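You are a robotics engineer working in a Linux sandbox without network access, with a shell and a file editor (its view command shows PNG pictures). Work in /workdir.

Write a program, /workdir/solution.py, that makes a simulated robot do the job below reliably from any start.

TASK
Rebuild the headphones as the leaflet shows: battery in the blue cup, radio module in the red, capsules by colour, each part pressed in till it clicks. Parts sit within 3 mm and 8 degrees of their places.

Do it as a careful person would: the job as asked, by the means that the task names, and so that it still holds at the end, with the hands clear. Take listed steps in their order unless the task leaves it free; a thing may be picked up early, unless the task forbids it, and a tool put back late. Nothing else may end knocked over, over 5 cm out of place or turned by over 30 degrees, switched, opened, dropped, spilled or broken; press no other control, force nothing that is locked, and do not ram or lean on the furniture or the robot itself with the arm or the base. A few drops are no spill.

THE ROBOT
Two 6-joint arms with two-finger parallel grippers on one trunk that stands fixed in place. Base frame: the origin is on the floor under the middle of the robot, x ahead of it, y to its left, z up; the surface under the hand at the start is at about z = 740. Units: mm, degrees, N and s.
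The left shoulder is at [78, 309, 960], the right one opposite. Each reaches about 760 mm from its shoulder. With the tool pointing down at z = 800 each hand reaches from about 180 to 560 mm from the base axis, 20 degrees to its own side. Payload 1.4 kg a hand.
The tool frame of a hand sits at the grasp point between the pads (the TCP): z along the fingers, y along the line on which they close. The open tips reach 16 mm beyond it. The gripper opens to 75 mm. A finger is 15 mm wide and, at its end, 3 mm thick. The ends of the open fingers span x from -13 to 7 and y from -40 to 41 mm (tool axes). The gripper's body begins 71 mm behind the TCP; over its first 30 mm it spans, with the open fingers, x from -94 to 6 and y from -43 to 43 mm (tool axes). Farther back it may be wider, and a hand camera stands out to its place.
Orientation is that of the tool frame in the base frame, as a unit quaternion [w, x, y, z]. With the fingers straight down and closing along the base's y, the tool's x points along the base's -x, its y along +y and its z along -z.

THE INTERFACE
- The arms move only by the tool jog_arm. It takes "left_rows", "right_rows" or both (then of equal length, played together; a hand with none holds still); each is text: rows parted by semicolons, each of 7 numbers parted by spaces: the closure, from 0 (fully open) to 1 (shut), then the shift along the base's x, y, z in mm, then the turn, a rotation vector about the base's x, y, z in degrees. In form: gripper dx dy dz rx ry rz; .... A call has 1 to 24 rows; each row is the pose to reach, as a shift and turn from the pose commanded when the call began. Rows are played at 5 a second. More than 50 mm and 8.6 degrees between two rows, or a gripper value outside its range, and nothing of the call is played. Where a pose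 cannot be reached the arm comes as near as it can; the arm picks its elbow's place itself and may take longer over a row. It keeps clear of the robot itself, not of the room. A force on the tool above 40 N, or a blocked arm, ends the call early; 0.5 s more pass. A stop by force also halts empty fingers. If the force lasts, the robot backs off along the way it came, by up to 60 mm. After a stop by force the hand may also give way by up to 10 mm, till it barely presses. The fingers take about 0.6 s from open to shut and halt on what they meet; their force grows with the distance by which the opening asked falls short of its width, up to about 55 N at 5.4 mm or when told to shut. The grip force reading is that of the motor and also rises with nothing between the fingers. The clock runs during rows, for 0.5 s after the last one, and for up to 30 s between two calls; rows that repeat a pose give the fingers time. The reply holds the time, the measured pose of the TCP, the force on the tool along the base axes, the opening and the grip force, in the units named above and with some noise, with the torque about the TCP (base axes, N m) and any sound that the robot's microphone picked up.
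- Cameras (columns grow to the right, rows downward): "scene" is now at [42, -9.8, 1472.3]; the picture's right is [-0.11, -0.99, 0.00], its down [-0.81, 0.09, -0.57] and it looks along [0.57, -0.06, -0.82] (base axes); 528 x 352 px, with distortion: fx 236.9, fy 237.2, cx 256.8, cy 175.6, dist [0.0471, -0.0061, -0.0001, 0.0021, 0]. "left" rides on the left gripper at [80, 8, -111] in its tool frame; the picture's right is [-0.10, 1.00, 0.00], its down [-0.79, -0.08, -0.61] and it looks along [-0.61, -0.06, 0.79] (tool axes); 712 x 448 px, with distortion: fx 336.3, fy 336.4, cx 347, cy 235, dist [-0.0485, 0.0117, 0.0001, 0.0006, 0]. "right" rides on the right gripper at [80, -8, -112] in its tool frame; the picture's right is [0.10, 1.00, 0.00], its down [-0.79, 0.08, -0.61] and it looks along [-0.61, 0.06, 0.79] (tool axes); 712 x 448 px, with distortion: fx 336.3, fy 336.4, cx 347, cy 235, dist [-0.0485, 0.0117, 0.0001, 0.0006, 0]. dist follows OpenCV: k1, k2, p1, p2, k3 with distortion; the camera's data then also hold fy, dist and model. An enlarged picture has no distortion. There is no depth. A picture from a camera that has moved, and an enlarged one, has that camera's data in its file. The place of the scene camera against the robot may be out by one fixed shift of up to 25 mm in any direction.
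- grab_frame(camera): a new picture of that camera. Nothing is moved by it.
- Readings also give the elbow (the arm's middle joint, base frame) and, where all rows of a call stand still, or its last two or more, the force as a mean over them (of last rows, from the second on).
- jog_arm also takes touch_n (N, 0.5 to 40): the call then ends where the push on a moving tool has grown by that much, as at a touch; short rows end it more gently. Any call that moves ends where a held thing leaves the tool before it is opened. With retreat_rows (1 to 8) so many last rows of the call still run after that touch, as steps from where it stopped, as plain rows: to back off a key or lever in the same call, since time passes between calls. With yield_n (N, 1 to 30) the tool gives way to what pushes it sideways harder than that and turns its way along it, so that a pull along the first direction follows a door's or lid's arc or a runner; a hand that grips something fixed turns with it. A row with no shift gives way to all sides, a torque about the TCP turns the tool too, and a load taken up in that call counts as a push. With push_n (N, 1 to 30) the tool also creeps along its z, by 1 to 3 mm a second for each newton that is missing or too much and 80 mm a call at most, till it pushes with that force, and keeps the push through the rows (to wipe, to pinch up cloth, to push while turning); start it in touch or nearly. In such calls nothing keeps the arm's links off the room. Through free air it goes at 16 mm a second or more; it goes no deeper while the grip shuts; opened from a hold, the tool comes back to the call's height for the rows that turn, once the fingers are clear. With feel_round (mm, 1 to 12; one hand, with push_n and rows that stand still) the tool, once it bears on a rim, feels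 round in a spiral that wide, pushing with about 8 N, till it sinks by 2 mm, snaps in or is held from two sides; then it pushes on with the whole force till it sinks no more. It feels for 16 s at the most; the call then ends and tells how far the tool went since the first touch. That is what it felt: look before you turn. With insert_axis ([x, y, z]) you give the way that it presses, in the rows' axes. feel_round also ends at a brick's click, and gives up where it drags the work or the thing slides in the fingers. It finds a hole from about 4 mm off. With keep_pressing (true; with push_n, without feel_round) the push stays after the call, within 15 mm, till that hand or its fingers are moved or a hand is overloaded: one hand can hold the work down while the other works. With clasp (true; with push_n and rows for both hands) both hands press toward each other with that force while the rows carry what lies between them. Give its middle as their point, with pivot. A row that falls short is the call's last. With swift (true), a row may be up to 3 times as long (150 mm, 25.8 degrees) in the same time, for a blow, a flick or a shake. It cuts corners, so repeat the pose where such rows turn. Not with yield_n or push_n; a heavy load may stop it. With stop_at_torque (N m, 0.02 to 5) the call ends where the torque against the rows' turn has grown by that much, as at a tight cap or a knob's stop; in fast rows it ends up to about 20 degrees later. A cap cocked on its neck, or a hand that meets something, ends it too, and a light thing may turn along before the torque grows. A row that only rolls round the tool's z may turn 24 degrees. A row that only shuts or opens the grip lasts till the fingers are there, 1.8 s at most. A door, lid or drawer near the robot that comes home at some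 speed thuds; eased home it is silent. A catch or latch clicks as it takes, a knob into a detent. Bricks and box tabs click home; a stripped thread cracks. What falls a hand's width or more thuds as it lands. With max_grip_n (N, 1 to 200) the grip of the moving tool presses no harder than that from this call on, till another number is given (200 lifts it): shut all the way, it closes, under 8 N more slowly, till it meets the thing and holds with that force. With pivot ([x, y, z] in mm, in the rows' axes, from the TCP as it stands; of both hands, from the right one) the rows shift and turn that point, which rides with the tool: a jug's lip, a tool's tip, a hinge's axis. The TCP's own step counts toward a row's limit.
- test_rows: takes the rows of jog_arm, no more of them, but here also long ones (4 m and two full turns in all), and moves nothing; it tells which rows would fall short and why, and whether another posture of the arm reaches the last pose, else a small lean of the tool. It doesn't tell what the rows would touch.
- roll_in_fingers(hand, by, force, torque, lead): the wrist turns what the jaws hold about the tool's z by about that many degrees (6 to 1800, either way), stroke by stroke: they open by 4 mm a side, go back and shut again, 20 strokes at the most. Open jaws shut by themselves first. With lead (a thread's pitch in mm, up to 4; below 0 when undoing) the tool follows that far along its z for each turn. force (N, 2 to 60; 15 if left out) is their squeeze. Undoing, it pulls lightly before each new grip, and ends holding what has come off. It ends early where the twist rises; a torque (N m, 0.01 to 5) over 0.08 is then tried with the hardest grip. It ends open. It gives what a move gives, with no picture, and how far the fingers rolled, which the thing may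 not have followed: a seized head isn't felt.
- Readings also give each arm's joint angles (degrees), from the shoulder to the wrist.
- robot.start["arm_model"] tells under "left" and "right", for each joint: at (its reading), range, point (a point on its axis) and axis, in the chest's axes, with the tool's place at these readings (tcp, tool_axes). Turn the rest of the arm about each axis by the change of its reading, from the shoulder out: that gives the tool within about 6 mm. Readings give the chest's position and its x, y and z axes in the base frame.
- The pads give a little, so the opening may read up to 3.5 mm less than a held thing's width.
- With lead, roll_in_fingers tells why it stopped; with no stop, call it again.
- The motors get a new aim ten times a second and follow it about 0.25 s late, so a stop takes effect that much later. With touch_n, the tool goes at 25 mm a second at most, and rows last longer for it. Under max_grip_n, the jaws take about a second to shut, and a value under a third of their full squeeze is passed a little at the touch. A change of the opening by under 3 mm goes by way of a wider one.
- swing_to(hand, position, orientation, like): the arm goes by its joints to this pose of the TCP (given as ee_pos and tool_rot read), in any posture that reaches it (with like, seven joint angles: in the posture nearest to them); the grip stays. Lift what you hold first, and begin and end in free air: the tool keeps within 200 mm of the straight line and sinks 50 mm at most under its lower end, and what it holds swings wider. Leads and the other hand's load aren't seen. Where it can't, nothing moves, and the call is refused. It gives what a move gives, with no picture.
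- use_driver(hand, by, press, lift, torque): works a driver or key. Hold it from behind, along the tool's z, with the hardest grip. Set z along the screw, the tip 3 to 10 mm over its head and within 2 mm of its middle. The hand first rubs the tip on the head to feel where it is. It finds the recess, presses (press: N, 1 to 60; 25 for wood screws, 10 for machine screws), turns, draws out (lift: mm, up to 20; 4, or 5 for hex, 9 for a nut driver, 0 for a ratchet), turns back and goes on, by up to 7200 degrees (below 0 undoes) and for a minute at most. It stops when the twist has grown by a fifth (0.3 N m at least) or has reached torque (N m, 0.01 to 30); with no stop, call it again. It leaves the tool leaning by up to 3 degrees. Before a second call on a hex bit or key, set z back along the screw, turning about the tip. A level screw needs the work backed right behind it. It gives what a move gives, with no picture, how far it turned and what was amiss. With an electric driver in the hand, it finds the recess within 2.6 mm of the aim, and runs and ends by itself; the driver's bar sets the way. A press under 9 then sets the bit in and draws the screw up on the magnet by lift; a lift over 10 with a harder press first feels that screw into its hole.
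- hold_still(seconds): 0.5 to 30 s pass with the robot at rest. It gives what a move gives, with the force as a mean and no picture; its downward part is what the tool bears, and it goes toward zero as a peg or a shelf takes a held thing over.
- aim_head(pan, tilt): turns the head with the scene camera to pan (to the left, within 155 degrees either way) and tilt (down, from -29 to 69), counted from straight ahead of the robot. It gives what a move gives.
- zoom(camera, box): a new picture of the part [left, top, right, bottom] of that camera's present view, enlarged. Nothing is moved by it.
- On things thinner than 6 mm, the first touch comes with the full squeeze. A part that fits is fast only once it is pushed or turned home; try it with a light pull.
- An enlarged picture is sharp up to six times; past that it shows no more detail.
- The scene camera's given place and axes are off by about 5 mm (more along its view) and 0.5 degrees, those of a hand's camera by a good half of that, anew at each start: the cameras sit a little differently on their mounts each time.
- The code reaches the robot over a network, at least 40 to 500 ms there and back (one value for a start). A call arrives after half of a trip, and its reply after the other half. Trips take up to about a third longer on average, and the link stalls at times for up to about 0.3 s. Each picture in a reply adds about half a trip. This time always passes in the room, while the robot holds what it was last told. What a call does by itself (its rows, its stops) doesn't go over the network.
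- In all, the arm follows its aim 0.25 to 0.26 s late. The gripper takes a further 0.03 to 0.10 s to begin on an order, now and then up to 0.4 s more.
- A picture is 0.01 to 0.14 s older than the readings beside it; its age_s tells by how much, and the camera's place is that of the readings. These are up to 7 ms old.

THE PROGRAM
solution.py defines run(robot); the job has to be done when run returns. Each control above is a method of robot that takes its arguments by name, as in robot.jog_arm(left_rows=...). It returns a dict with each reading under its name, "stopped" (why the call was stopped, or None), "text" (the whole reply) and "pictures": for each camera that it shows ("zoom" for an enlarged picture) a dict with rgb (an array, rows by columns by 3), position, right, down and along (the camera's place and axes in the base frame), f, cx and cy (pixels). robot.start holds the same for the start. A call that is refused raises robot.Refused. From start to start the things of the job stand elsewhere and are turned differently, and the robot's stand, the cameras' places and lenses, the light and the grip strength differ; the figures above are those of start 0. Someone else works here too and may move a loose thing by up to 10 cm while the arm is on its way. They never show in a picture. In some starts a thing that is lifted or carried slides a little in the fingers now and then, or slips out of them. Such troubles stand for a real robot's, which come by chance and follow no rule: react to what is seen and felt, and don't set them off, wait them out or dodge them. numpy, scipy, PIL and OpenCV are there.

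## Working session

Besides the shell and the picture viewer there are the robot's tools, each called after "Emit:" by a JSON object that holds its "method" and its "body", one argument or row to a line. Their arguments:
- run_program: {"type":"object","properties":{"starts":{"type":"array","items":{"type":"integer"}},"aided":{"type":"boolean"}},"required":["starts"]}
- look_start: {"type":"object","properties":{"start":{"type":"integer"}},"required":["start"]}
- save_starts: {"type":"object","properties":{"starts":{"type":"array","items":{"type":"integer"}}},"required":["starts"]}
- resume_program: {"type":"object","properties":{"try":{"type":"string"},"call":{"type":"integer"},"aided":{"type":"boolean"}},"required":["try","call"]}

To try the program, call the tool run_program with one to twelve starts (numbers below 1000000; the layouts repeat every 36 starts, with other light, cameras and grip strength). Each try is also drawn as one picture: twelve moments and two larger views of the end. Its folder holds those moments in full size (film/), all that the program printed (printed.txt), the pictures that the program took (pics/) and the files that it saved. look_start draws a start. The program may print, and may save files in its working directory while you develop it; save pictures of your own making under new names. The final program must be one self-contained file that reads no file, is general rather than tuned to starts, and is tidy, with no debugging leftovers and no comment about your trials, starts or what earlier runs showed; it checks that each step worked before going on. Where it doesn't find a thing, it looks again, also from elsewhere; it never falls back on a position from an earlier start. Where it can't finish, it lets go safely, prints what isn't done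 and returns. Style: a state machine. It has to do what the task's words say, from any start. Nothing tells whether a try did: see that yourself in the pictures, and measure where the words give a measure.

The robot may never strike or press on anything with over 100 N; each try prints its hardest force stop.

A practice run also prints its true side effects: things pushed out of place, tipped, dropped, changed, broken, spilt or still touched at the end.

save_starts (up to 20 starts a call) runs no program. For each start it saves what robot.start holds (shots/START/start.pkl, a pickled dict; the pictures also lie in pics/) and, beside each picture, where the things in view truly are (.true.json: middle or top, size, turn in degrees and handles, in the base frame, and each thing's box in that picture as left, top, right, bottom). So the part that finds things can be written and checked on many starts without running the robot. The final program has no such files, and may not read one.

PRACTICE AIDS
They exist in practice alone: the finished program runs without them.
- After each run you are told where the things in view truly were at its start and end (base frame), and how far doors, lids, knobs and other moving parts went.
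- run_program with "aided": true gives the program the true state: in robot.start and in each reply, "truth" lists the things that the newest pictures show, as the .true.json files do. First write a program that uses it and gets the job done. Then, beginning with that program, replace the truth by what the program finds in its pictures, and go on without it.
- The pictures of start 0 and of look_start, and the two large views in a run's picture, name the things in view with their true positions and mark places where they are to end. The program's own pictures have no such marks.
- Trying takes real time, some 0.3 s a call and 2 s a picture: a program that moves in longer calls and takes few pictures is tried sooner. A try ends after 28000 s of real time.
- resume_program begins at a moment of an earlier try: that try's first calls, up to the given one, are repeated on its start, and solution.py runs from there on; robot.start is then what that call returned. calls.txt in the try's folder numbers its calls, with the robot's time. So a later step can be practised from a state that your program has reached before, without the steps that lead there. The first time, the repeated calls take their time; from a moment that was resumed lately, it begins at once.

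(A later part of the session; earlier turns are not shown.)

```bash
cd /workdir; cat src/a_head.py src/e_things.py
```

```text
"""Rebuilds the cordless headphones in the order of the leaflet.

The things are found by fitting their outlines to the pictures, and one filter learns from these
fits both where the things lie and how the arms' readings err. The state machine, Job, then takes
each part to its seat and presses it in till the microphone hears it click.

Units are mm, degrees and N. Poses are 4 x 4 matrices. The pose of a thing has its origin in the
middle of its foot; that of the frame lies between the cups, x towards the red cup and y towards
the band.
"""
import re
from dataclasses import dataclass, field
from itertools import product

import cv2
import numpy as np
from scipy.linalg import block_diag
from scipy.spatial.transform import Rotation

TABLE = 740.0
UP = np.array([0.0, 0.0, 1.0])


# ---------------------------------------------------------------------------- poses

def pose(shift=(0, 0, 0), turn=(0, 0, 0)):
    """The pose with this position and rotation vector."""
    matrix = np.eye(4)
    matrix[:3, :3] = cv2.Rodrigues(np.radians(np.asarray(turn, float)))[0]
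    matrix[:3, 3] = shift
    return matrix


def flat(x, y, yaw=0.0, z=TABLE):
    return pose((x, y, z), (0, 0, yaw))


def twist(matrix):
    """Position and rotation vector of a pose."""
    turn = Rotation.from_matrix(matrix[:3, :3]).as_rotvec(degrees=True)
    return np.concatenate([matrix[:3, 3], turn])


def inverse(matrix):
    result = np.eye(4)
    result[:3, :3] = matrix[:3, :3].T
    result[:3, 3] = -matrix[:3, 3] @ matrix[:3, :3]
    return result


def apply(matrix, points):
    """Points under a pose. A stack of poses gives a stack of results."""
    points = np.asarray(points, float)
    shift = matrix[..., :3, 3] if points.ndim == 1 or matrix.ndim == 2 else matrix[..., None, :3, 3]
    return points @ np.swapaxes(matrix[..., :3, :3], -1, -2) + shift


def raised(matrix, height):
    return pose((0, 0, height)) @ matrix


def nudged(matrix, step):
    """The pose shifted, and turned about its own origin, along the outer axes."""
    result = pose(turn=step[3:]) @ matrix
    result[:3, 3] = matrix[:3, 3] + step[:3]
    return result


def gap(start, end):
    """The step for which nudged(start, step) is end."""
    step = twist(end @ inverse(start))
    step[:3] = end[:3, 3] - start[:3, 3]
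    return step


def carried(lever):
    """Turns a small step at one point into the same step at a point that lies lever from it."""
    matrix = np.eye(6)
    matrix[:3, 3:] = np.radians(np.cross(np.eye(3), lever)).T
    return matrix


def in_axes(matrix):
    """Turns a small step along the outer axes into one along the axes of the pose."""
    return np.kron(np.eye(2), matrix[:3, :3].T)


def yaw_of(matrix):
    return np.degrees(np.arctan2(matrix[1, 0], matrix[0, 0]))


def wrapped(angle, period=360.0):
    return (angle + period / 2) % period - period / 2


def norm(vectors):
    return np.linalg.norm(vectors, axis=-1)


def dot(first, second):
    return (first * second).sum(-1)


def unit(vectors):
    return vectors / np.maximum(norm(vectors), 1e-9)[..., None]



# ---------------------------------------------------------------------------- things

@dataclass
class Grip:
    """Where the fingers meet a thing, in its frame: their tips go no lower than z."""
    x: float
    y: float
    z: float
    yaw: float
    width: float
    cost: float = 0.0

    def tool(self, pitch):
        rise = 5 * (np.cos(np.radians(pitch)) + np.sin(np.radians(abs(pitch))))
        return tool_pose((self.x, self.y, self.z + rise), self.yaw, pitch) @ pose((0, 0, 5 - TIP))


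@dataclass(eq=False)
class Kind:
    """What is known of a sort of thing.

    marks: ring-shaped patches to spot it by, as (colour, height, inner radius, outer radius,
        radius at which the surroundings begin, x)
    period: the turn after which it looks the same, 0 if it is round
    posts: (x, y, radius, top) of upright cylinders that contain it
    entry: how far it goes in from the first touch of its seat
    holes: (x, radius, lowest z) of hollows that a finger can hook into
    """
    name: str
    shape: Shape
    marks: list
    period: float
    posts: list
    grips: list
    entry: float = 0.0
    holes: list = field(default_factory=list)

    @property
    def height(self):
        return max(post[3] for post in self.posts)

    def hull(self):
        return np.vstack([lathe((radius, 0), (radius, top)) + (x, y, 0) for x, y, radius, top in self.posts])

    def turns(self):
        """The turns about its own z that change nothing."""
        return np.array([pose(turn=(0, 0, yaw)) for yaw in np.arange(0, 360, self.period or 20)])


def module_kind(name, colour, height):
    return Kind(name, Shape(bodies=[(block(33.9, 22, height, 1.6), colour)]), [(colour, 9, 0, 16, 24, 0)], 180,
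                [(x, 0, 14, 13) for x in (-8, 8)], [Grip(0, 0, 3, 0, 22), Grip(0, 0, 5.8, 90, 34, 1.5)], 5)


def capsule_kind(colour):
    shape = Shape([circle(15.5, 17, "not " + colour, 40)], [(lathe((20.8, 8.3), (20.8, 16.3), (20.1, 17)), colour)],
                  [(0, 0, 0, 19.5, 8.2, 16.4)])
    return Kind(colour + " capsule", shape, [(colour, 14, 15, 22, 26, 0)], 0, [(0, 0, 21, 17)],
                [Grip(0, 0, 10, 0, 41)], 8.2)


BATTERY = module_kind("battery", "yellow", 13.3)
RADIO = module_kind("radio module", "green", 10.9)
CAPSULES = {colour: capsule_kind(colour) for colour in ("blue", "red")}
RING = Kind("baffle ring",
            Shape([circle(37, 13.8, "light", 64), circle(29.8, 13.8, "dark")], [], [(0, 0, 16.5, 24.2, 13.5, 15.8)],
                  [circle(41.9, 13.4, "light"), circle(24.2, 16.2, "light", 40), circle(16.5, 15.6, "dark", 40)]),
            [("light", 13.5, 30, 37, 40, 0)], 0, [(0, 0, 42, 16)],
            [Grip(0, y, 7.5, 0, 27.5) for y in (-28.3, 28.3)], 4, [(0, 16, 5)])
PAD = Kind("ear pad",
           Shape([circle(26.4, 0, "light")], [(lathe((46, 3.9), (46, 19.1), (42.9, 24.2), (38, 26)), "dark")],
                 [(0, 0, 27.5, 45, 4, 19), (0, 0, 29, 40, 0, 24.5)]),
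           [("dark", 13, 0, 45, 53, 0)], 0, [(0, 0, 46, 26)],
           [Grip(0, y, 13, 0, 20.2) for y in (-35.8, 35.8)], 2.3, [(0, 27, 10)])
SLOT = 5.7
CUSHION = Kind("cushion", Shape(bodies=[(block(72, 23, 27.1, 4.5), "brown")]), [("brown", 14, 0, 14, 41, 0)], 360,
               [(x, 0, 15, 27) for x in (-26, -9, 9, 26)], [Grip(0, 0, 9, yaw, 22.8) for yaw in (0, 180)], 24)

CUP_X = {"blue": -63.0, "red": 63.0}
BAND = np.array([(63.5, 66), (69.8, 80.6), (74.4, 93), (75.2, 105.5), (72.8, 118), (68.9, 130.6), (61, 142),
                 (48.8, 149.6), (41, 150), (34, 150), (0, 150)])
BAND_TOP = 22.0


@dataclass(eq=False)
class Step:
    """A part and its place in the frame."""
    kind: Kind
    cup: str
    z: float

    @property
    def seat(self):
        return pose((CUP_X[self.cup], 0, self.z) if self.cup else (0, BAND[-1, 1] - SLOT, self.z))


STAGES = [[Step(BATTERY, "blue", 4), Step(RADIO, "red", 4)],
          [Step(RING, cup, 22) for cup in CUP_X],
          [Step(CAPSULES[cup], cup, 29.6) for cup in CUP_X],
          [Step(PAD, cup, 35.5) for cup in CUP_X],
          [Step(CUSHION, "", 2)]]


def frame_kind(done):
    """The frame with the parts of these steps in it."""
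    kind = Kind("frame", Shape(), [], 360, [], [])
    for sign in (1, -1):
        path = np.column_stack([BAND * (sign, 1), np.full(len(BAND), BAND_TOP)])
        for start, end in zip(path, path[1:]):
            side = unit(np.cross(end - start, UP))
            kind.shape.edges += [line(start + 1.5 * way, end + 1.5 * way, way, "light", int(norm(end - start) / 4))
                                 for way in (side, -side)]
            kind.posts += [(*point[:2], 8, 26) for point in (start, (start + end) / 2)]
        kind.posts.append((63 * sign, 54, 14, 22))
        kind.grips += [Grip(75 * sign, 104, 9, yaw, 3) for yaw in (90, -90)]
    for cup, x in CUP_X.items():
        shape = Shape([circle(42, 17.1, cup, 40, UP), circle(42, 9.2, cup, 40, -UP)], tubes=[(0, 0, 37.9, 42, 0, 26)])
        stack = [step for step in done if step.cup == cup and step.kind.period == 0]
        if stack:
            top, z = stack[-1].kind, stack[-1].z
            for step in stack:
                shape.rims.clear()
                shape += step.kind.shape.moved(0, 0, step.z)
        else:
            top, z = Kind("cup", shape, [("light", 26, 37, 43, 46, 0)], 0, [(0, 0, 42, 26)],
                          [Grip(0, y, 15, 0, 4) for y in (-40, 40)], holes=[(0, 37, 19)]), 0
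            shape += Shape([circle(42, 26, "light"), circle(38, 26, "dark"), circle(37.4, 4, cup)])
        kind.shape += shape.moved(x, 0, 0)
        kind.marks += [(colour, height + z, *radii, x) for colour, height, *radii, _ in top.marks]
        kind.posts += [(x, 0, radius, height + step.z) for step in stack for _, _, radius, height in step.kind.posts]
        kind.posts.append((x, 0, 42, 26))
        kind.holes += [(x, radius, floor + z) for _, radius, floor in top.holes]
        for grip in top.grips:
            for turn in top.turns():
                spot = apply(turn, (grip.x, grip.y, 0)) + (x, 0, 0)
                if abs(spot[0] - x) > 28 or spot[1] < 20:
                    kind.grips.append(Grip(*spot[:2], grip.z + z, yaw_of(turn), grip.width, 4.0 if stack else 0.0))
    return kind


class Thing:
    """A thing in the room. Its pose is an anchor and a correction that the filter keeps.

    sighting: its pose in the camera, by the latest picture of it alone
    """

    def __init__(self, kind, belief):
        self.kind, self.belief = kind, belief
        self.slots = belief.add(np.zeros(6))
        self.anchor, self.sighting = flat(500, 0), None
        self.found = self.seen_before = self.oriented = False

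    @property
    def pose(self):
        return nudged(self.anchor, self.belief.mean[self.slots])

    @property
    def aloft(self):
        """Whether it lies on, or leans against, another thing."""
        return self.pose[2, 3] > TABLE + 1

    def put(self, placed, spreads):
        self.anchor, self.found, self.seen_before = placed, True, True
        self.belief.loosen(self.slots, spreads, keep=0)

    def posts(self, placed=None):
        """Its posts in the room, here or at each of a stack of poses."""
        posts = np.array(self.kind.posts, float)
        tops = apply(self.pose if placed is None else placed, posts[:, [0, 1, 3]])
        return np.insert(tops, 2, posts[:, 2], axis=-1)


def level(placed):
    return flat(*placed[:2, 3], yaw_of(placed))


def spacing(posts, others):
    """The least gap, seen from above, between posts (or each set of a stack) and other posts."""
    if not len(others):
        return np.full(posts.shape[:-2], 99.0)
    return (norm(posts[..., None, :2] - others[:, :2]) - posts[..., None, 2] - others[:, 2]).min((-1, -2))


ON_TABLE = np.array([40, 40, 0.05, 0.05, 0.05, 40])
ON_SEAT = np.array([2.0, 2.0, 1.5, 2.0, 2.0, 2.0])
ALOFT = np.array([15.0, 15.0, 15.0, 15.0, 15.0, 15.0])
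BUMPED = np.array([8.0, 8.0, 0, 0, 0, 4.0])
ASTRAY = np.array([4.0, 4.0, 4.0, 1.5, 1.5, 1.5])
MODEL_ERROR = np.diag([0.15] * 6) ** 2
LEANS = [pose(turn=(0, 0, way)) @ pose(turn=(tilt, 0, 0)) @ pose(turn=(0, 0, -way))
         for tilt, step in ((0, 360), (14, 60), (28, 30), (42, 24)) for way in range(0, 360, step)]


class World:
    """The things of the job, and the ways of finding them in pictures."""

    def __init__(self, belief):
        self.belief = belief
        self.done = []
        self.frame = Thing(frame_kind([]), belief)
        self.parts = [Thing(step.kind, belief) for stage in STAGES for step in stage]
        self.random = np.random.default_rng(0)
        self.ground = np.zeros((0, 2))

    def things(self):
        return [thing for thing in [self.frame] + self.parts if thing.found]

    def obstacles(self, *but):
        return np.vstack([thing.posts() for thing in self.things() if thing not in but] + [np.zeros((0, 4))])

    def mark_ground(self):
        """Whatever lies between the things as they stand now is table."""
        rims = [apply(thing.pose, thing.kind.hull())[:, :2] for thing in self.things()]
        self.ground = hull_of(np.vstack(rims + [self.ground]))

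    def join(self, step, part):
        self.done.append(step)
        self.parts.remove(part)
        self.frame.kind = frame_kind(self.done)

    def part_from(self, step):
        """Takes a step back: its part lies loose on its seat."""
        self.done.remove(step)
        self.frame.kind = frame_kind(self.done)
        self.parts.append(Thing(step.kind, self.belief))
        self.parts[-1].put(self.frame.pose @ step.seat, ON_SEAT)

    def expect(self, eye, thing):
        """The thing's pose in the camera, and which errors it depends on in what way."""
        camera, gradient = eye.camera()
        placed = thing.pose
        gradient = in_axes(placed) @ np.hstack([-carried(placed[:3, 3] - camera[:3, 3]) @ gradient, np.eye(6)])
        return inverse(camera) @ placed, np.concatenate([eye.slots, thing.slots]), gradient

    def surprise(self, eye, thing, fit):
        """The squared distance of the fit from what was expected, in standard deviations."""
        expected, slots, gradient = self.expect(eye, thing)
        miss = twist(inverse(expected) @ fit.pose)
        spread = self.belief.spread(slots, gradient) + MODEL_ERROR
        return miss @ np.linalg.solve(np.eye(6) + fit.information @ spread, fit.information @ miss)

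    def learn(self, eye, thing, fit):
        expected, slots, gradient = self.expect(eye, thing)
        pull = fit.information @ twist(inverse(expected) @ fit.pose) + fit.pull
        damping = np.linalg.inv(np.eye(6) + fit.information @ MODEL_ERROR)
        self.belief.update(slots, gradient, damping @ fit.information, damping @ pull)
        thing.sighting = fit.pose

    def confirm(self, eye, shot, thing, share=0.5):
        """Looks for the thing where it is expected, and learns from it if it is there."""
        expected, slots, gradient = self.expect(eye, thing)
        spread = self.belief.spread(slots, gradient) + 4 * MODEL_ERROR
        if not thing.kind.period:
            spread[5], spread[:, 5], spread[5, 5] = 0, 0, 0.01
        doubt = np.sqrt(np.diag(spread))
        starts = [expected]
        if doubt[2] > 2 or (doubt[5] > 1.5 and thing.kind.period):
            starts += [expected @ pose(step[:3], step[3:])
                       for step in self.random.multivariate_normal(np.zeros(6), spread, 12) * (0, 0, 1, 1, 1, 1)]
        fit = shot.best_fit(thing.kind.shape, starts, np.clip(3 * max(doubt[:2]), 3, 45), expected, spread)
        if not fit.good(share) or self.surprise(eye, thing, fit) > 30:
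            return False
        self.learn(eye, thing, fit)
        return True

    def search(self, eye, shot, thing, middle, reach, share=0.55):
        """Looks for the thing on the table within reach of middle. That share of all its edges has to show."""
        kind, (camera, gradient) = thing.kind, eye.camera()
        others = [other.pose[:2, 3] for other in self.things() if other is not thing and other is not self.frame]
        if self.frame.found and thing is not self.frame:
            others += [apply(self.frame.pose, (x, 0, 0))[:2] for x in CUP_X.values()]
        turns = np.arange(-kind.period / 2, kind.period / 2, 4 if thing is self.frame else 12)
        yaws = yaw_of(thing.pose) + (turns if kind.period else np.zeros(1))
        drift = self.belief.spread(eye.slots, carried(thing.pose[:3, 3] - camera[:3, 3]) @ gradient)
        spread = np.diag(np.diag(drift) + ON_TABLE ** 2) + 4 * MODEL_ERROR
        starts = []
        for *mark, x in kind.marks:
            spots = [spot for spot in shot.spots(camera, mark, middle, reach)
                     if all(norm(spot - other) > 25 for other in others)]
            starts += [inverse(camera) @ flat(*spot, yaw) @ pose((-x, 0, 0))
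                       for spot in spots[:3 if thing is self.frame else 10] for yaw in yaws]
        if not starts:
            return False
        fit = shot.best_fit(kind.shape, starts, 7.5 if thing is self.frame else 16.5, None, spread)
        placed = level(camera @ fit.pose)
        if fit.count < share * kind.shape.count(fit.pose) or any(norm(placed[:2, 3] - other) < 20 for other in others):
            return False
        thing.put(placed, ON_TABLE)
        thing.oriented = False
        self.learn(eye, thing, fit)
        return True

    def search_aloft(self, eye, shot, part, middle, reach):
        """Looks for a part that has fallen onto another thing, at any height and slant."""
        kind, camera = part.kind, eye.camera()[0]
        colour, height, *radii, _ = kind.marks[0]
        twins = [apply(placed, (0, 0, height)) for placed in
                 [other.pose for other in self.things() if other.kind is kind and other is not part]
                 + [self.frame.pose @ step.seat for step in self.done if step.kind is kind]]
        turns = [pose(turn=(0, 0, yaw)) for yaw in range(0, 180 if kind.period else 1, 20)]
        starts = []
        for rise in (10, 24, 38, 52):
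            spots = [np.append(spot, TABLE + rise + height)
                     for spot in shot.spots(camera, (colour, height + rise, *radii), middle, reach)]
            spots = [spot for spot in spots if all(norm(spot - twin) > 25 for twin in twins)]
            starts += [inverse(camera) @ pose(spot) @ lean @ turn @ pose((0, 0, -height))
                       for spot, lean, turn in product(spots[:2 if kind.period else 6], LEANS, turns)]
        if not starts:
            return False
        spread = np.diag(ALOFT * (1, 1, 1, 1, 1, bool(kind.period)) + 0.1) ** 2
        fit = shot.best_fit(kind.shape, starts, 9, None, spread)
        for _ in range(2):
            steps = self.random.normal(size=(30, 6)) * (0, 0, 4, 4, 4, 6)
            again = shot.best_fit(kind.shape, [fit.pose @ pose(step[:3], step[3:]) for step in steps], 4.5, None, spread)
            fit = max(fit, again, key=lambda fit: fit.score)
        placed = camera @ fit.pose
        if (fit.count < 0.65 * kind.shape.count(fit.pose) or not TABLE + 3 < placed[2, 3] < TABLE + 70
                or spacing(part.posts(placed), self.obstacles(part)) > 8
                or any(norm(apply(placed, (0, 0, height)) - twin) < 12 for twin in twins)):
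            return False
        part.put(placed, ALOFT)
        self.learn(eye, part, fit)
        return True

    def seek(self, eye, shot, thing, middle):
        """Looks for a lost thing near middle. Unless it plainly lies flat, it may lie on another."""
        return (self.search(eye, shot, thing, middle, 130, 0.85)
                or thing is not self.frame and self.search_aloft(eye, shot, thing, middle, 130)
                or self.search(eye, shot, thing, middle, 130))

    def look(self, eye, shot, thing):
        """Finds the thing where it was, a little off there, or anywhere near."""
        thing.found = self.confirm(eye, shot, thing)
        if not thing.found:
            covariance = self.belief.covariance.copy()
            self.belief.loosen(eye.slots[-6:], ASTRAY)
            self.belief.loosen(thing.slots, BUMPED)
            thing.found = self.confirm(eye, shot, thing, 0.65)
            if not thing.found:
                self.belief.covariance = covariance
                thing.found = self.search(eye, shot, thing, thing.pose[:2, 3], 130)
        return thing.found

    def glance(self, eye, shot, *but):
        """Learns from the other things that happen to be in view."""
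        for thing in self.things():
            if thing not in but and shot.shows(self.expect(eye, thing)[0]):
                self.confirm(eye, shot, thing, 0.7)

    def look_around(self, eye, shot, middle):
        """Checks the parts that are, or may have come, near the thing in the middle. True if one has moved."""
        spot, unseen, moved = middle.pose[:2, 3], [], False
        for thing in self.things():
            shown = shot.shows(self.expect(eye, thing)[0])
            if thing is not middle and not (shown and self.confirm(eye, shot, thing, 0.7)) and thing is not self.frame:
                unseen.insert(0 if shown else len(unseen), thing)
        for thing in unseen:
            before = thing.pose
            if spacing(thing.posts(), middle.posts()) < 150 and self.search(eye, shot, thing, spot, 110, 0.65):
                moved |= norm(gap(before, thing.pose)[:2]) > 8
        return moved

    def survey(self, eye, shot):
        """Finds every thing anew."""
        things = [self.frame] + self.parts
        for thing in things:
            thing.found = thing.seen_before and self.confirm(eye, shot, thing)
        for thing in things:
            if not thing.found and thing.seen_before:
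                self.search(eye, shot, thing, thing.pose[:2, 3], 140)
        for thing in things:
            if not thing.found:
                self.search(eye, shot, thing, self.frame.pose[:2, 3], 430)

    def orient(self, eye, shot, cushion):
        """Tells the cushion's sides apart by the dark slot in the end that faces the camera."""
        placed, view = self.expect(eye, cushion)[0], shot.views[-1]
        end = 36 * np.sign(inverse(placed)[0, 3])
        patch = np.array(list(product([end], (SLOT - 0.8, SLOT, SLOT + 0.8), range(6, 17, 2))))
        sides = view.project(apply(placed, np.array([patch, patch * (1, -1, 1)]).reshape(-1, 3))).reshape(2, -1, 2)
        light = view.sample(np.array(["light", "light"]), sides).mean(1)
        cushion.oriented = abs(light[0] - light[1]) > 0.04
        if light[0] > light[1]:
            cushion.anchor = cushion.anchor @ pose(turn=(0, 0, 180))
```

```bash
cd /workdir; cat src/d_arm.py src/f_plan.py
```

```text
# ---------------------------------------------------------------------------- the robot

SIDES = {"left": 1, "right": -1}
UPPER_ARM, FOREARM, FOREARM_BEND, WRIST_LINK = 264.0, 252.2, 13.77, 74.0
WRIST = np.array([-44.0, 0.0, -166.3])
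FULL_OPENING, TIP = 75.0, 16.0
TRAVEL_HEIGHT = TABLE + 115
MOST_ROWS = 24
FREE_LAG = 15.0


def shoulder(side):
    return np.array([60.0, 300.0 * SIDES[side], 960.0])


def tool_pose(position, yaw, pitch=0.0, roll=0.0):
    """Fingers down and closing across the direction yaw, their tips swung that way by pitch."""
    return pose(position, (0, 0, yaw)) @ pose(turn=(0, -pitch, 0)) @ pose(turn=(roll, 0, 0)) @ pose(turn=(0, 180, 0))


class Posture:
    """The angles and axes of the six joints that put the tool at a pose, or at each of a stack."""

    def __init__(self, side, tool):
        base, wrist, along = shoulder(side), apply(tool, WRIST), tool[..., :3, 2]
        outward = unit((wrist - base) * (1, 1, 0))
        across = np.cross(UP, outward)

        def heading(angle):
            return np.sin(angle)[..., None] * outward + np.cos(angle)[..., None] * UP

        pitch = np.arctan2(dot(along, outward), -along[..., 2])
        ahead = heading(np.pi / 2 - pitch)
        root, knuckle = base + 20 * outward, wrist + WRIST_LINK * heading(-pitch)
        self.span = norm(knuckle - root)
        span = np.clip(self.span, 50, UPPER_ARM + FOREARM - 0.5)
        lift = (np.arctan2(dot(knuckle - root, outward), knuckle[..., 2] - root[..., 2])
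                - np.arccos((UPPER_ARM ** 2 + span ** 2 - FOREARM ** 2) / (2 * UPPER_ARM * span)))
        bend = (np.arccos((span ** 2 - UPPER_ARM ** 2 - FOREARM ** 2) / (2 * UPPER_ARM * FOREARM))
                + np.radians(FOREARM_BEND))
        self.angles = np.degrees([np.arctan2(outward[..., 1], outward[..., 0]), lift, bend,
                                  np.pi - pitch - lift - bend, np.arcsin(dot(along, across)),
                                  np.arctan2(-dot(tool[..., :3, 1], ahead), -dot(tool[..., :3, 0], ahead))])
        self.points = [base, root, root + UPPER_ARM * heading(lift), knuckle, wrist, wrist]
        self.axes = [UP, across, across, across, -ahead, along]

    def motions(self, point):
        """The step of the tool at the point for one degree of each joint."""
        return np.vstack([np.radians(np.cross(self.axes, point - np.array(self.points))).T, np.transpose(self.axes)])

    def strain(self):
        """0 for an easy posture, growing towards the joints' limits, and infinite past them."""
        bend, wrist, roll = self.angles[2], self.angles[3], abs(self.angles[5])
        near = [(self.span - 465) / 40, (bend - 135) / 27, (wrist - 70) / 15, (roll - 60) / 51]
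        worst = np.clip(np.max(near, 0), 0, None)
        return np.where(worst < 1, 2 * worst ** 2, np.inf)


def finger_bodies(opening):
    """Convex pieces that contain the fingers and the gripper's body, in the tool's frame."""
    levels = ((TIP, -7, 3), (-10, -24, 7), (-40, -44, 19), (-71, -75, 36))
    rings = [np.array([(x, opening / 2 + y, z) for x in (back, 7) for y in (0, thickness)])
             for z, back, thickness in levels]
    fingers = [np.vstack(pair) * (1, sign, 1) for pair in zip(rings, rings[1:]) for sign in (1, -1)]
    return fingers + [np.array([(x, y, z) for x in (-94, 6) for y in (-60, 60) for z in (-68, -80)])]


FINGERS = Shape([line(np.multiply(start, (1, sign, 1)), np.multiply(end, (1, sign, 1)),
                      np.multiply(outward, (1, sign, 1)), "dark", count)
                 for sign in (1, -1) for start, end, outward, count in (
                     ((6, 40.32, 13), (6, 43.36, -4), (0, 1, 0), 16),
                     ((6, 44.54, -12), (6, 53.69, -34), (0, 1, 0), 16),
                     ((-10.66, 37.5, 8), (-34.84, 37.5, -28), (-1, 0, 1), 24),
                     ((4.59, 38.2, 15.5), (4.59, 39.4, 15.5), (1, 0, 1), 4))])


class Belief:
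    """One Kalman filter for the errors of the arms and cameras and for the places of the things."""

    def __init__(self):
        self.mean, self.covariance = np.zeros(0), np.zeros((0, 0))

    def add(self, spreads):
        slots = len(self.mean) + np.arange(len(spreads))
        self.mean = np.pad(self.mean, (0, len(slots)))
        self.covariance = np.pad(self.covariance, (0, len(slots)))
        self.loosen(slots, spreads)
        return slots

    def loosen(self, slots, spreads, keep=1.0):
        self.mean[slots] *= keep
        self.covariance[slots] *= keep
        self.covariance[:, slots] *= keep
        self.covariance[slots, slots] += np.square(spreads)

    def spread(self, slots, gradient):
        return gradient @ self.covariance[np.ix_(slots, slots)] @ gradient.T

    def update(self, slots, gradient, information, pull):
        """Takes in a measurement of gradient @ errors[slots], given in information form."""
        shared = self.covariance[:, slots] @ gradient.T
        gain = shared @ np.linalg.inv(np.eye(6) + information @ self.spread(slots, gradient))
        self.mean += gain @ pull
        self.covariance -= gain @ information @ shared.T
        self.covariance = (self.covariance + self.covariance.T) / 2


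class Link:
    """The robot, with a count of the catches that its microphone heard take, less those that gave."""

    def __init__(self, robot):
        self.robot, self.start, self.clicks = robot, robot.start, 0

    def call(self, control, **arguments):
        reply = getattr(self.robot, control)(**arguments)
        for sound in re.findall(r"snap|click|pop", reply["text"].partition("heard:")[2]):
            self.clicks += -1 if sound == "pop" else 1
        return reply

    def picture(self, camera):
        return self.call("grab_frame", camera=camera)["pictures"][camera]

    def enlarged(self, camera, low, high):
        return self.call("zoom", camera=camera, box=np.round([*low, *high]).tolist())["pictures"]["zoom"]


class Head:
    """The scene camera."""

    def __init__(self, link, belief):
        self.link, self.belief = link, belief
        self.slots = belief.add([14] * 3 + [0.6] * 3)
        self.read = np.eye(4)

    def camera(self):
        """Its true pose, and how that depends on its errors."""
        return nudged(self.read, self.belief.mean[self.slots]), np.eye(6)

    def shoot(self):
        """The whole view, and enlarged pieces of the table in front of the robot."""
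        picture = self.link.picture("scene")
        self.read, balance = camera_pose(picture), white_balance(picture["rgb"])
        views = [View(picture, balance)]
        corners = [(x, y, TABLE) for x in (200, 820) for y in (-380, 380)]
        pixels = np.clip(views[0].project(apply(inverse(self.read), corners)), 0, views[0].size - 1)
        low, high = pixels.min(0), pixels.max(0)
        for tile in np.ndindex(2, 2):
            start = low + (high - low) * tile * 0.48
            views.append(View(self.link.enlarged("scene", start, start + (high - low) * 0.52), balance))
        return Shot(views)


class Arm:
    """An arm with its hand and camera. Poses handed to it are true ones, not readings.

    Its errors, six of each: base, joint zeros, sag under the hand's weight, backlash, tool,
    a jitter of the joints that is new with every move, and a rest that changes from place to place.
    """
    SAG = np.array([0, 0.03, 0, 0.32, 0.4, 0])
    BACKLASH = np.array([0.18, 0, 0, 0, 0, 0])
    SPREADS = np.array([[10, 6, 5, 0.5, 0.8, 0.1], [0.7, 1.0, 1.0, 2.8, 2.0, 2.5], [0, 0.03, 0.05, 0.15, 0.15, 0],
                        [0.08, 0.02, 0.02, 0.03, 0.08, 0.1], [1.5, 1.5, 1.5, 0.3, 0.3, 0.3],
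                        [0.07, 0.02, 0.02, 0.03, 0.03, 0.05], [0.4, 0.4, 0.4, 0.12, 0.12, 0.12]])

    def __init__(self, link, side, belief):
        self.link, self.side, self.belief = link, side, belief
        self.slots = belief.add(self.SPREADS.ravel())
        self.closure, self.slack = 0.0, np.zeros(6)
        self.read = self.aim = self.pose_in(link.start)
        self.opening = link.start[side + "_opening"]
        self.given_mount = self.mount = inverse(self.read) @ camera_pose(link.start["pictures"][side])
        self.parked = False

    def pose_in(self, reply):
        quaternion = np.roll(reply[self.side + "_tool_rot"], -1)
        return pose(reply[self.side + "_ee_pos"], Rotation.from_quat(quaternion).as_rotvec(degrees=True))

    def note(self, reply):
        """Takes in the readings of a reply."""
        read, self.opening = self.pose_in(reply), reply[self.side + "_opening"]
        step = gap(self.read, read)
        swing = Posture(self.side, read).angles - Posture(self.side, self.read).angles
        self.slack = np.clip(self.slack - swing / self.BACKLASH[0], -1, 1)
        for row, way in ((-2, 3), (-1, 250)):
            keep = np.exp(-(norm(step[:3]) + 4 * norm(step[3:])) / way)
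            self.belief.loosen(self.slots.reshape(-1, 6)[row], self.SPREADS[row] * np.sqrt(1 - keep ** 2), keep)
        self.read = read

    def truly(self, read):
        """The true pose of the tool at this reading, and how it depends on the arm's errors."""
        base, zeros, sags, lashes, tool_error, jitter, rest = self.belief.mean[self.slots].reshape(-1, 6)
        posture = Posture(self.side, read)
        load = -posture.motions(apply(read, (0, 0, -100)))[2]
        turns = zeros + (self.SAG + sags) * load + (self.BACKLASH + lashes) * self.slack + jitter
        joints = [(shoulder(self.side), base)] + [
            (point, (0, 0, 0, *(axis * turn))) for point, axis, turn in zip(posture.points, posture.axes, turns)]
        tool = read @ pose(tool_error[:3], tool_error[3:])
        for point, step in reversed(joints):
            tool = pose(point + step[:3], step[3:]) @ pose(-point) @ tool
        motions = posture.motions(read[:3, 3])
        return nudged(tool, rest), np.hstack([carried(read[:3, 3] - shoulder(self.side)), motions, motions * load,
                                              motions * self.slack, in_axes(tool).T, motions, np.eye(6)])

    @property
    def tool(self):
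        return self.truly(self.read)[0]

    def reading_for(self, target):
        read = target
        for _ in range(3):
            read = nudged(read, gap(self.truly(read)[0], target))
        return read

    def camera(self):
        tool, gradient = self.truly(self.read)
        return tool @ self.mount, carried(tool[:3, :3] @ self.mount[:3, 3]) @ gradient

    def shoot(self, detail=None):
        """The whole view, and an enlarged piece around the point detail."""
        self.note(self.link.call("hold_still", seconds=0.5))
        picture = self.link.picture(self.side)
        balance = white_balance(picture["rgb"])
        views = [View(picture, balance)]
        if detail is not None:
            half = views[0].size / 6
            middle = np.clip(views[0].project(apply(inverse(self.camera()[0]), detail)), half, views[0].size - half - 1)
            views.append(View(self.link.enlarged(self.side, middle - half, middle + half), balance))
        return Shot(views, [apply(inverse(self.mount), body) for body in finger_bodies(self.opening)])

    def measure_mount(self, shot):
        """Finds how the camera sits on the hand from the outline of the open fingers."""
        bare, given = Shot(shot.views), inverse(self.given_mount)
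        spread = np.diag([3.0] * 3 + [0.3] * 3) ** 2
        fit = max((bare.fit(FINGERS, bare.slide(FINGERS, given @ pose((0, 0, z)), 9)[1], given, spread)
                   for z in (-6, -2, 2, 6)), key=lambda fit: fit.count)
        if fit.share > 0.6:
            self.mount = inverse(fit.pose)
        return fit.share > 0.6

    def play(self, aims, pace=(35, 7.5)):
        """Plays aims (in the readings' terms) at so many mm and degrees a row. False if it falls short."""
        rows = []
        for start, end in zip([self.aim] + aims, aims):
            step = gap(start, end)
            count = int(max(norm(step[:3]) / pace[0], norm(step[3:]) / pace[1])) + 1
            rows += [nudged(start, step * (i + 1) / count) for i in range(count)]
        rows, later = rows[:MOST_ROWS], rows[MOST_ROWS:]
        text = ";".join(" ".join(f"{x:.3f}" for x in (self.closure, *gap(self.aim, row))) for row in rows)
        reply = self.link.call("jog_arm", **{self.side + "_rows": text})
        self.note(reply)
        self.parked = False
        short = "out of reach" in reply["text"]
        self.aim = self.read if reply["stopped"] or short else rows[-1]
        miss = gap(self.aim, rows[-1])
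        if reply["stopped"] or norm(miss[:3]) > 30 or norm(miss[3:]) > 10:
            return False
        return self.play(later, pace) if later else not short

    @property
    def lag(self):
        """How far the tool stands above its aim. The soft joints press in proportion to it."""
        return self.read[2, 3] - self.aim[2, 3]

    @property
    def blocked(self):
        return norm(gap(self.aim, self.read)[:3]) > FREE_LAG

    def set_opening(self, opening):
        self.closure = float(np.clip(1 - opening / FULL_OPENING, 0, 1))
        self.play([self.aim] * 3)

    def shift(self, step, pace=2.5):
        """Moves the aim by a small step."""
        return self.play([nudged(self.aim, np.asarray(step, float))], (pace, pace / 3))

    def go(self, target, pace=8):
        """Moves in a straight line."""
        return self.play([self.reading_for(target)], (pace, pace / 3))

    def stir(self, radius):
        """Circles and wriggles round the aim, less and less, which also frees the joints from their friction."""
        beats = np.arange(18)
        steps = np.column_stack([np.cos(beats), np.sin(beats), np.zeros((18, 3)), np.sin(1.4 * beats) / 3])
        return self.play([nudged(self.aim, step) for step in steps * np.linspace(radius, 0, 18)[:, None]])

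    def settle(self, target, aside=2.0, above=2.5):
        """Moves to a near target, and puts right what the soft joints fall short by. Returns the rest."""
        for gain in (1.0, 0.7, 0.7, 0.7):
            rest = gap(self.tool, target)
            off_level = abs(rest[2]) > above
            if norm(rest[:2]) < aside and norm(rest[3:]) < 1 and not off_level:
                break
            if not self.shift(gain * rest * (1, 1, off_level, 1, 1, 1), 4) or self.blocked:
                break
        return gap(self.tool, target)

    def lower(self, height):
        """Lowers the TCP to the height, or till it is held up. Returns how much is left."""
        for _ in range(40):
            before = self.tool[2, 3]
            if before < height + 1 or not self.shift((0, 0, -np.clip(before - height, 2, 8), 0, 0, 0), 4):
                break
            if self.blocked and before - self.tool[2, 3] < 1.5:
                break
        return self.tool[2, 3] - height

    def route(self, start, end, height):
        """Poses from over start to over end, swung round the shoulder with the TCP at least so high."""
        base = shoulder(self.side)

        def polar(tool):
< truncated lines 314-342 >
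... False
        route = self.route(self.aim, target, height)
        down = [nudged(target, gap(target, route[-1]) * share) for share in (0.5, 0.2, 0.05, 0)]
        self.play(route + down)
        miss = gap(self.read, target)
        arrived = norm(miss[:3]) < 25 and norm(miss[3:]) < 10
        if arrived:
            self.aim = self.read
        return arrived

    def park(self):
        sign = SIDES[self.side]
        if not self.parked:
            self.parked = self.travel(tool_pose((250, 520 * sign, 940), 45 * sign), TABLE + 170)


# ---------------------------------------------------------------------------- planning

PITCHES = (-24, -12, 0, 10, 19, 26, 32)
PLAY, LEAST_PLAY = 18.0, 9.0
HOVER = 45.0
HAND_CAMERA = [(x, y, z) for x, z in ((72, -96), (98, -116)) for y in (-20, 20)] + [(40, 0, -105)]
HAND_BODY = np.array([(x, y, -74) for x in (-92, -45, 4) for y in (-50, 0, 50)] + HAND_CAMERA, float)
HAND_ENVELOPE = np.array([(x, y, -45) for x in (-92, 4) for y in (-70, 70)] + HAND_CAMERA, float)
TRUNK_FRONT, TRUNK_TOP = 146.0, 862.0
DETOUR = 14.0


def room(points, posts):
    """The least distance of a set of points from the posts, for each set of a stack."""
    if not len(posts):
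        return np.full(points.shape[:-2], 99.0)
    aside = norm(points[..., None, :2] - posts[:, :2]) - posts[:, 2]
    return np.maximum(aside, points[..., None, 2] - posts[:, 3]).min((-1, -2))


def reach_costs(side, tools):
    """How hard each tool pose is to reach, infinite where the joints or the trunk forbid it."""
    envelope = apply(tools, HAND_ENVELOPE)
    clearance = np.maximum(envelope[..., 0] - TRUNK_FRONT, envelope[..., 2] - TRUNK_TOP).min(-1)
    return Posture(side, tools).strain() + np.where(clearance > 0, np.clip(6 - clearance / 5, 0, None), np.inf)


def hand_costs(side, tools, opening=None, loose=None, posts=None):
    """How awkward each tool pose is. The fingers keep off the loose posts, the rest off all posts."""
    costs = np.maximum(reach_costs(side, tools), Posture(side, raised(tools, HOVER)).strain())
    if posts is not None:
        able = np.isfinite(costs)
        body = apply(tools[able], HAND_BODY)
        fingers = apply(tools[able], np.vstack(finger_bodies(opening)[:4]))
        least = np.min([room(fingers, loose) + 7, room(body, posts), body[..., 2].min(-1) - TABLE - 12], 0)
        clear = (least > 6) & (fingers[..., 2].min(-1) > TABLE)
        costs[able] += np.where(clear, (np.clip(20 - least, 0, None) / 6) ** 2, np.inf)
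    return costs


class Holds:
    """All the ways of holding a kind of thing: tools[turn, hold], in the thing's frame."""

    def __init__(self, kind, play=PLAY):
        ways = list(product(kind.grips, PITCHES))
        self.grips, self.turns = [grip for grip, _ in ways], kind.turns()
        self.tools = self.turns[:, None] @ np.array([grip.tool(pitch) for grip, pitch in ways])
        self.own = np.array([grip.cost + (pitch / 17) ** 2 + 3 * (pitch < 0) for grip, pitch in ways])
        self.opening = max(grip.width for grip in self.grips) + play

    def costs(self, places, loose=None, posts=None):
        """costs[..., side, turn, hold] at a place or at each of a stack."""
        tools = places[..., None, None, :, :] @ self.tools
        rolled = (np.degrees(tools[..., 2, 1]) / 12) ** 2
        return np.stack([hand_costs(side, tools, self.opening, loose, posts) + rolled for side in SIDES], -3)

    def transfer(self, sources, goals):
        """The least cost of a transfer, from the costs at both ends. Detours count in steps of DETOUR."""
        goals = goals.min(-2)
        direct = (sources.min(-2) + goals + self.own).min((-1, -2))
        return np.where(np.isfinite(direct), np.minimum(direct, DETOUR - 4),
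                        np.where(np.isfinite(goals.min((-1, -2))), DETOUR, 2 * DETOUR))


@dataclass
class Move:
    """One hand's handling of a thing.

    hold: the tool's pose in the thing's frame
    goal: where the thing goes; in the frame's frame if it is the seat of a step
    """
    side: str
    thing: Thing
    width: float
    hold: np.ndarray
    goal: np.ndarray = None
    step: Step = None
    play: float = PLAY

    @property
    def opening(self):
        """How wide the fingers go round the thing. They stay shut where they only hook into it."""
        return self.width + self.play if self.width else 0.0


def between(start, end, count=8):
    """Poses of a thing on its way over the table."""
    return np.array([nudged(start, gap(start, end) * share) for share in np.linspace(0, 1, count)])


class Planner:
    """Chooses the hand and the hold for each step, and the moves that bring things within reach."""

    def __init__(self, world):
        self.world = world
        self.failures = {side: [] for side in SIDES}

    def forget_failures(self):
        for failures in self.failures.values():
            failures.clear()

    def penalties(self, side, tools):
        """Tool poses like one that has failed cost more, and are barred after a second failure."""
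        count = np.zeros(tools.shape[:-2])
        for failed in self.failures[side]:
            alike = (tools[..., :3, :3] * failed[:3, :3]).sum((-1, -2)) > 1 + 2 * np.cos(np.radians(25))
            count += alike & (norm(tools[..., :3, 3] - failed[:3, 3]) < 25)
        return np.where(count < 2, 4 * count, np.inf)

    def costs_at(self, holds, thing, place):
        """The costs of the holds with the thing at this place, given what stands around."""
        loose = self.world.obstacles(thing)
        posts = np.vstack([loose, thing.posts(place)])
        if place[2, 3] > TABLE + 1:
            loose = loose[norm(loose[:, :2] - place[:2, 3]) > 56]
        return holds.costs(place, loose, posts) + [self.penalties(side, place @ holds.tools) for side in SIDES]

    def transfer(self, thing, goal, step=None):
        """The best way of taking a part to a goal with one grip, or None."""
        place = self.world.frame.pose @ goal if step else goal
        play = PLAY if self.can_grip(thing, PLAY) else LEAST_PLAY
        holds = Holds(thing.kind, play)
        source, target = self.costs_at(holds, thing, thing.pose), self.costs_at(holds, thing, place)
        total = source.min(1) + target.min(1) + holds.own
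        side, hold = np.unravel_index(total.argmin(), total.shape)
        if np.isfinite(total[side, hold]):
            first, last = source[side, :, hold].argmin(), target[side, :, hold].argmin()
            return Move(list(SIDES)[side], thing, holds.grips[hold].width, holds.tools[first, hold],
                        goal @ holds.turns[last] @ inverse(holds.turns[first]), step, play)

    def outlook(self, steps, frames):
        """For each pose of the frame, the cost of each step and the part that suits the first."""
        costs, chosen = [], []
        for kind in dict.fromkeys(step.kind for step in steps):
            holds, own = Holds(kind), [step for step in steps if step.kind is kind]
            parts = [part for part in self.world.parts if part.kind is kind and part.found]
            seats = [holds.costs(frames @ step.seat) for step in own]
            table = np.array([[holds.transfer(holds.costs(part.pose), seat) for seat in seats] for part in parts])
            if len(parts) == 0:
                costs += [np.zeros(len(frames))] * len(own)
            elif len(parts) == len(own) == 2:
                crossed = table[0, 1] + table[1, 0] < table[0, 0] + table[1, 1]
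                costs += [np.where(crossed, table[1 - i, i], table[i, i]) for i in range(2)]
                chosen.append(parts[int(crossed[0])])
            else:
                costs += list(table[0])
                chosen.append(parts[0])
        return np.array(costs), chosen[0]

    def free_places(self, thing, places, margin):
        """Those of the places where the thing stands on known ground, clear of the others."""
        posts = thing.posts(places)
        grounded = (depth_in(self.world.ground, posts[..., :2]) - posts[..., 2]).min(-1) > -5
        return places[grounded & (spacing(posts, self.world.obstacles(thing)) > margin)]

    def spare_places(self, part):
        """Places on the table for a part, and how crowded each is."""
        world = self.world
        low, high = world.ground.min(0), world.ground.max(0)
        places = np.array([flat(*spot) for spot in world.random.uniform((*low, -180), (*high, 180), (600, 3))])
        places = self.free_places(part, places, 25)
        return places, np.clip(70 - spacing(part.posts(places), world.obstacles(part)), 0, None) / 15

    def lay_aside(self, move):
        """A move that sets the held part down, where it came from if that is free."""
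        part = move.thing
        places, crowding = self.spare_places(part)
        if spacing(part.posts(level(part.pose)), self.world.obstacles(part)) > 5 or not len(places):
            places, crowding = np.array([level(part.pose), *places]), np.append(-3, crowding)
        tools = places @ move.hold
        costs = hand_costs(move.side, tools) + self.penalties(move.side, tools) + crowding
        costs += norm(places[:, :2, 3] - part.pose[:2, 3]) / 100
        return Move(move.side, part, move.width, move.hold, places[costs.argmin()], None, move.play)

    def relay(self, part, step=None):
        """A transfer of the part to a free place, from which it can be taken to the step's seat, or None."""
        holds = Holds(part.kind, LEAST_PLAY)
        places, crowding = self.spare_places(part)
        if len(places):
            ends = [part.pose, self.world.frame.pose @ step.seat] if step else [part.pose]
            there = holds.costs(places)
            legs = np.array([holds.transfer(self.costs_at(holds, part, end), there) for end in ends])
            total = np.where(legs.max(0) < DETOUR, legs.sum(0) + crowding, np.inf)
            for best in np.argsort(total)[:8]:
                move = np.isfinite(total[best]) and self.transfer(part, places[best])
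                if move:
                    return move

    def make_room(self, part):
        """A move that takes a close neighbour of the part away, or None."""
        others = [other for other in self.world.parts if other.found and other is not part]
        for other in sorted(others, key=lambda other: spacing(part.posts(), other.posts())):
            move = spacing(part.posts(), other.posts()) < 35 and self.relay(other)
            if move:
                return move

    def shift_frame(self, steps):
        """A move of the frame that helps the first of the steps and most of the others, or None."""
        world, frame = self.world, self.world.frame
        start, middle = frame.pose, pose((0, 56, 0))
        shifts = world.random.uniform((-260, -200, 0, 0, 0, -130), (60, 200, 0, 0, 0, 130), (6000, 6))
        shifts *= world.random.uniform(0.2, 1, (6000, 1))
        places = np.array([nudged(start @ middle, shift) @ inverse(middle) for shift in shifts])
        places = np.array([start, *self.free_places(frame, places, 12)[:900]])
        paths = np.array([between(start @ middle, place @ middle) @ inverse(middle) for place in places])
        paths = paths[spacing(frame.posts(paths[:, 1:]), world.obstacles(frame)).min(1) > 5][:400]
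        costs = self.outlook(steps, np.array([start, *paths[:, -1]]))[0]
        helps = costs[0, 1:] <= costs[0, 0] - 4 if costs[0, 0] > DETOUR else costs[0, 1:] < DETOUR
        scores = np.where(helps, 2 * costs[0, 1:] + 0.5 * costs[1:, 1:].sum(0), np.inf)
        holds, options = Holds(frame.kind), []
        source = self.costs_at(holds, frame, start)
        for index in np.argsort(scores)[:60]:
            if np.isfinite(scores[index]):
                path = paths[index]
                total = (source + holds.costs(path).max(0) + self.costs_at(holds, frame, path[-1]) + holds.own)[:, 0]
                side, hold = np.unravel_index(total.argmin(), total.shape)
                effort = norm(gap(start, path[-1])[:3]) / 150 + total.min() / 2
                options.append((scores[index] + effort, Move(list(SIDES)[side], frame, holds.grips[hold].width,
                                                             holds.tools[0, hold], path[-1])))
        score, move = min(options, key=lambda option: option[0], default=(np.inf, None))
        return move if np.isfinite(score) else None

    def pull(self, thing):
        """A way of hooking the shut fingers into a thing that is too far to grip, and drawing it in."""
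        world, options = self.world, []
        others, holds = world.obstacles(thing), Holds(thing.kind)
        for (x, radius, floor), side in product(thing.kind.holes, SIDES):
            hole = apply(thing.pose, (x, 0, floor))
            outward = unit((hole - shoulder(side)) * (1, 1, 0))
            bearing = np.degrees(np.arctan2(outward[1], outward[0]))
            ways = list(product((20, 30, 38, 45, 50, 55), (0, 45, -45, 90, -90)))
            tools = np.array([pose(hole + (27 - radius) * outward + 3 * UP, (0, 0, bearing)) @ pose(turn=(0, -lean, 0))
                              @ tool_pose((0, 0, TIP), spin) for lean, spin in ways])
            for veer, length in product((0, 25, -25, 50, -50), (50, 80, 110, 140)):
                shift = pose(-length * apply(pose(turn=(0, 0, veer)), outward))
                path = between(thing.pose, shift @ thing.pose)
                costs = sum(hand_costs(side, where @ tools, 0, others, others) for where in (np.eye(4), shift))
                costs += self.penalties(side, tools) + [(lean / 20) ** 2 for lean, _ in ways]
                costs += abs(veer) / 25 + length / 100
                then = min((holds.costs(path[-1]) + holds.own).min(), 20)
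                crowding = np.clip(20 - spacing(thing.posts(path[2:]), others).min(), 0, None) / 2
                options.append((costs.min() + 2 * then + crowding,
                                Move(side, thing, 0, inverse(thing.pose) @ tools[costs.argmin()], path[-1])))
        score, move = min(options, key=lambda option: option[0], default=(np.inf, None))
        return move if np.isfinite(score) else None

    def can_grip(self, thing, play=LEAST_PLAY):
        return np.isfinite(self.costs_at(Holds(thing.kind, play), thing, thing.pose).min())

    def next_move(self, steps):
        """The next move towards the first of the steps: the step itself if it can be done."""
        step, frame = steps[0], self.world.frame
        costs, part = self.outlook(steps, frame.pose[None])
        part = next((other for other in self.world.parts if other.found and other.aloft and other.kind is step.kind), part)
        if not self.can_grip(part):
            return self.pull(part) or self.make_room(part)
        move = self.transfer(part, step.seat, step)
        if not move and (costs[1:-1] < DETOUR).all():
            move = self.relay(part, step)
        return (move or self.shift_frame(steps) or self.relay(part, step) or self.make_room(part)
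                or self.pull(frame))
```

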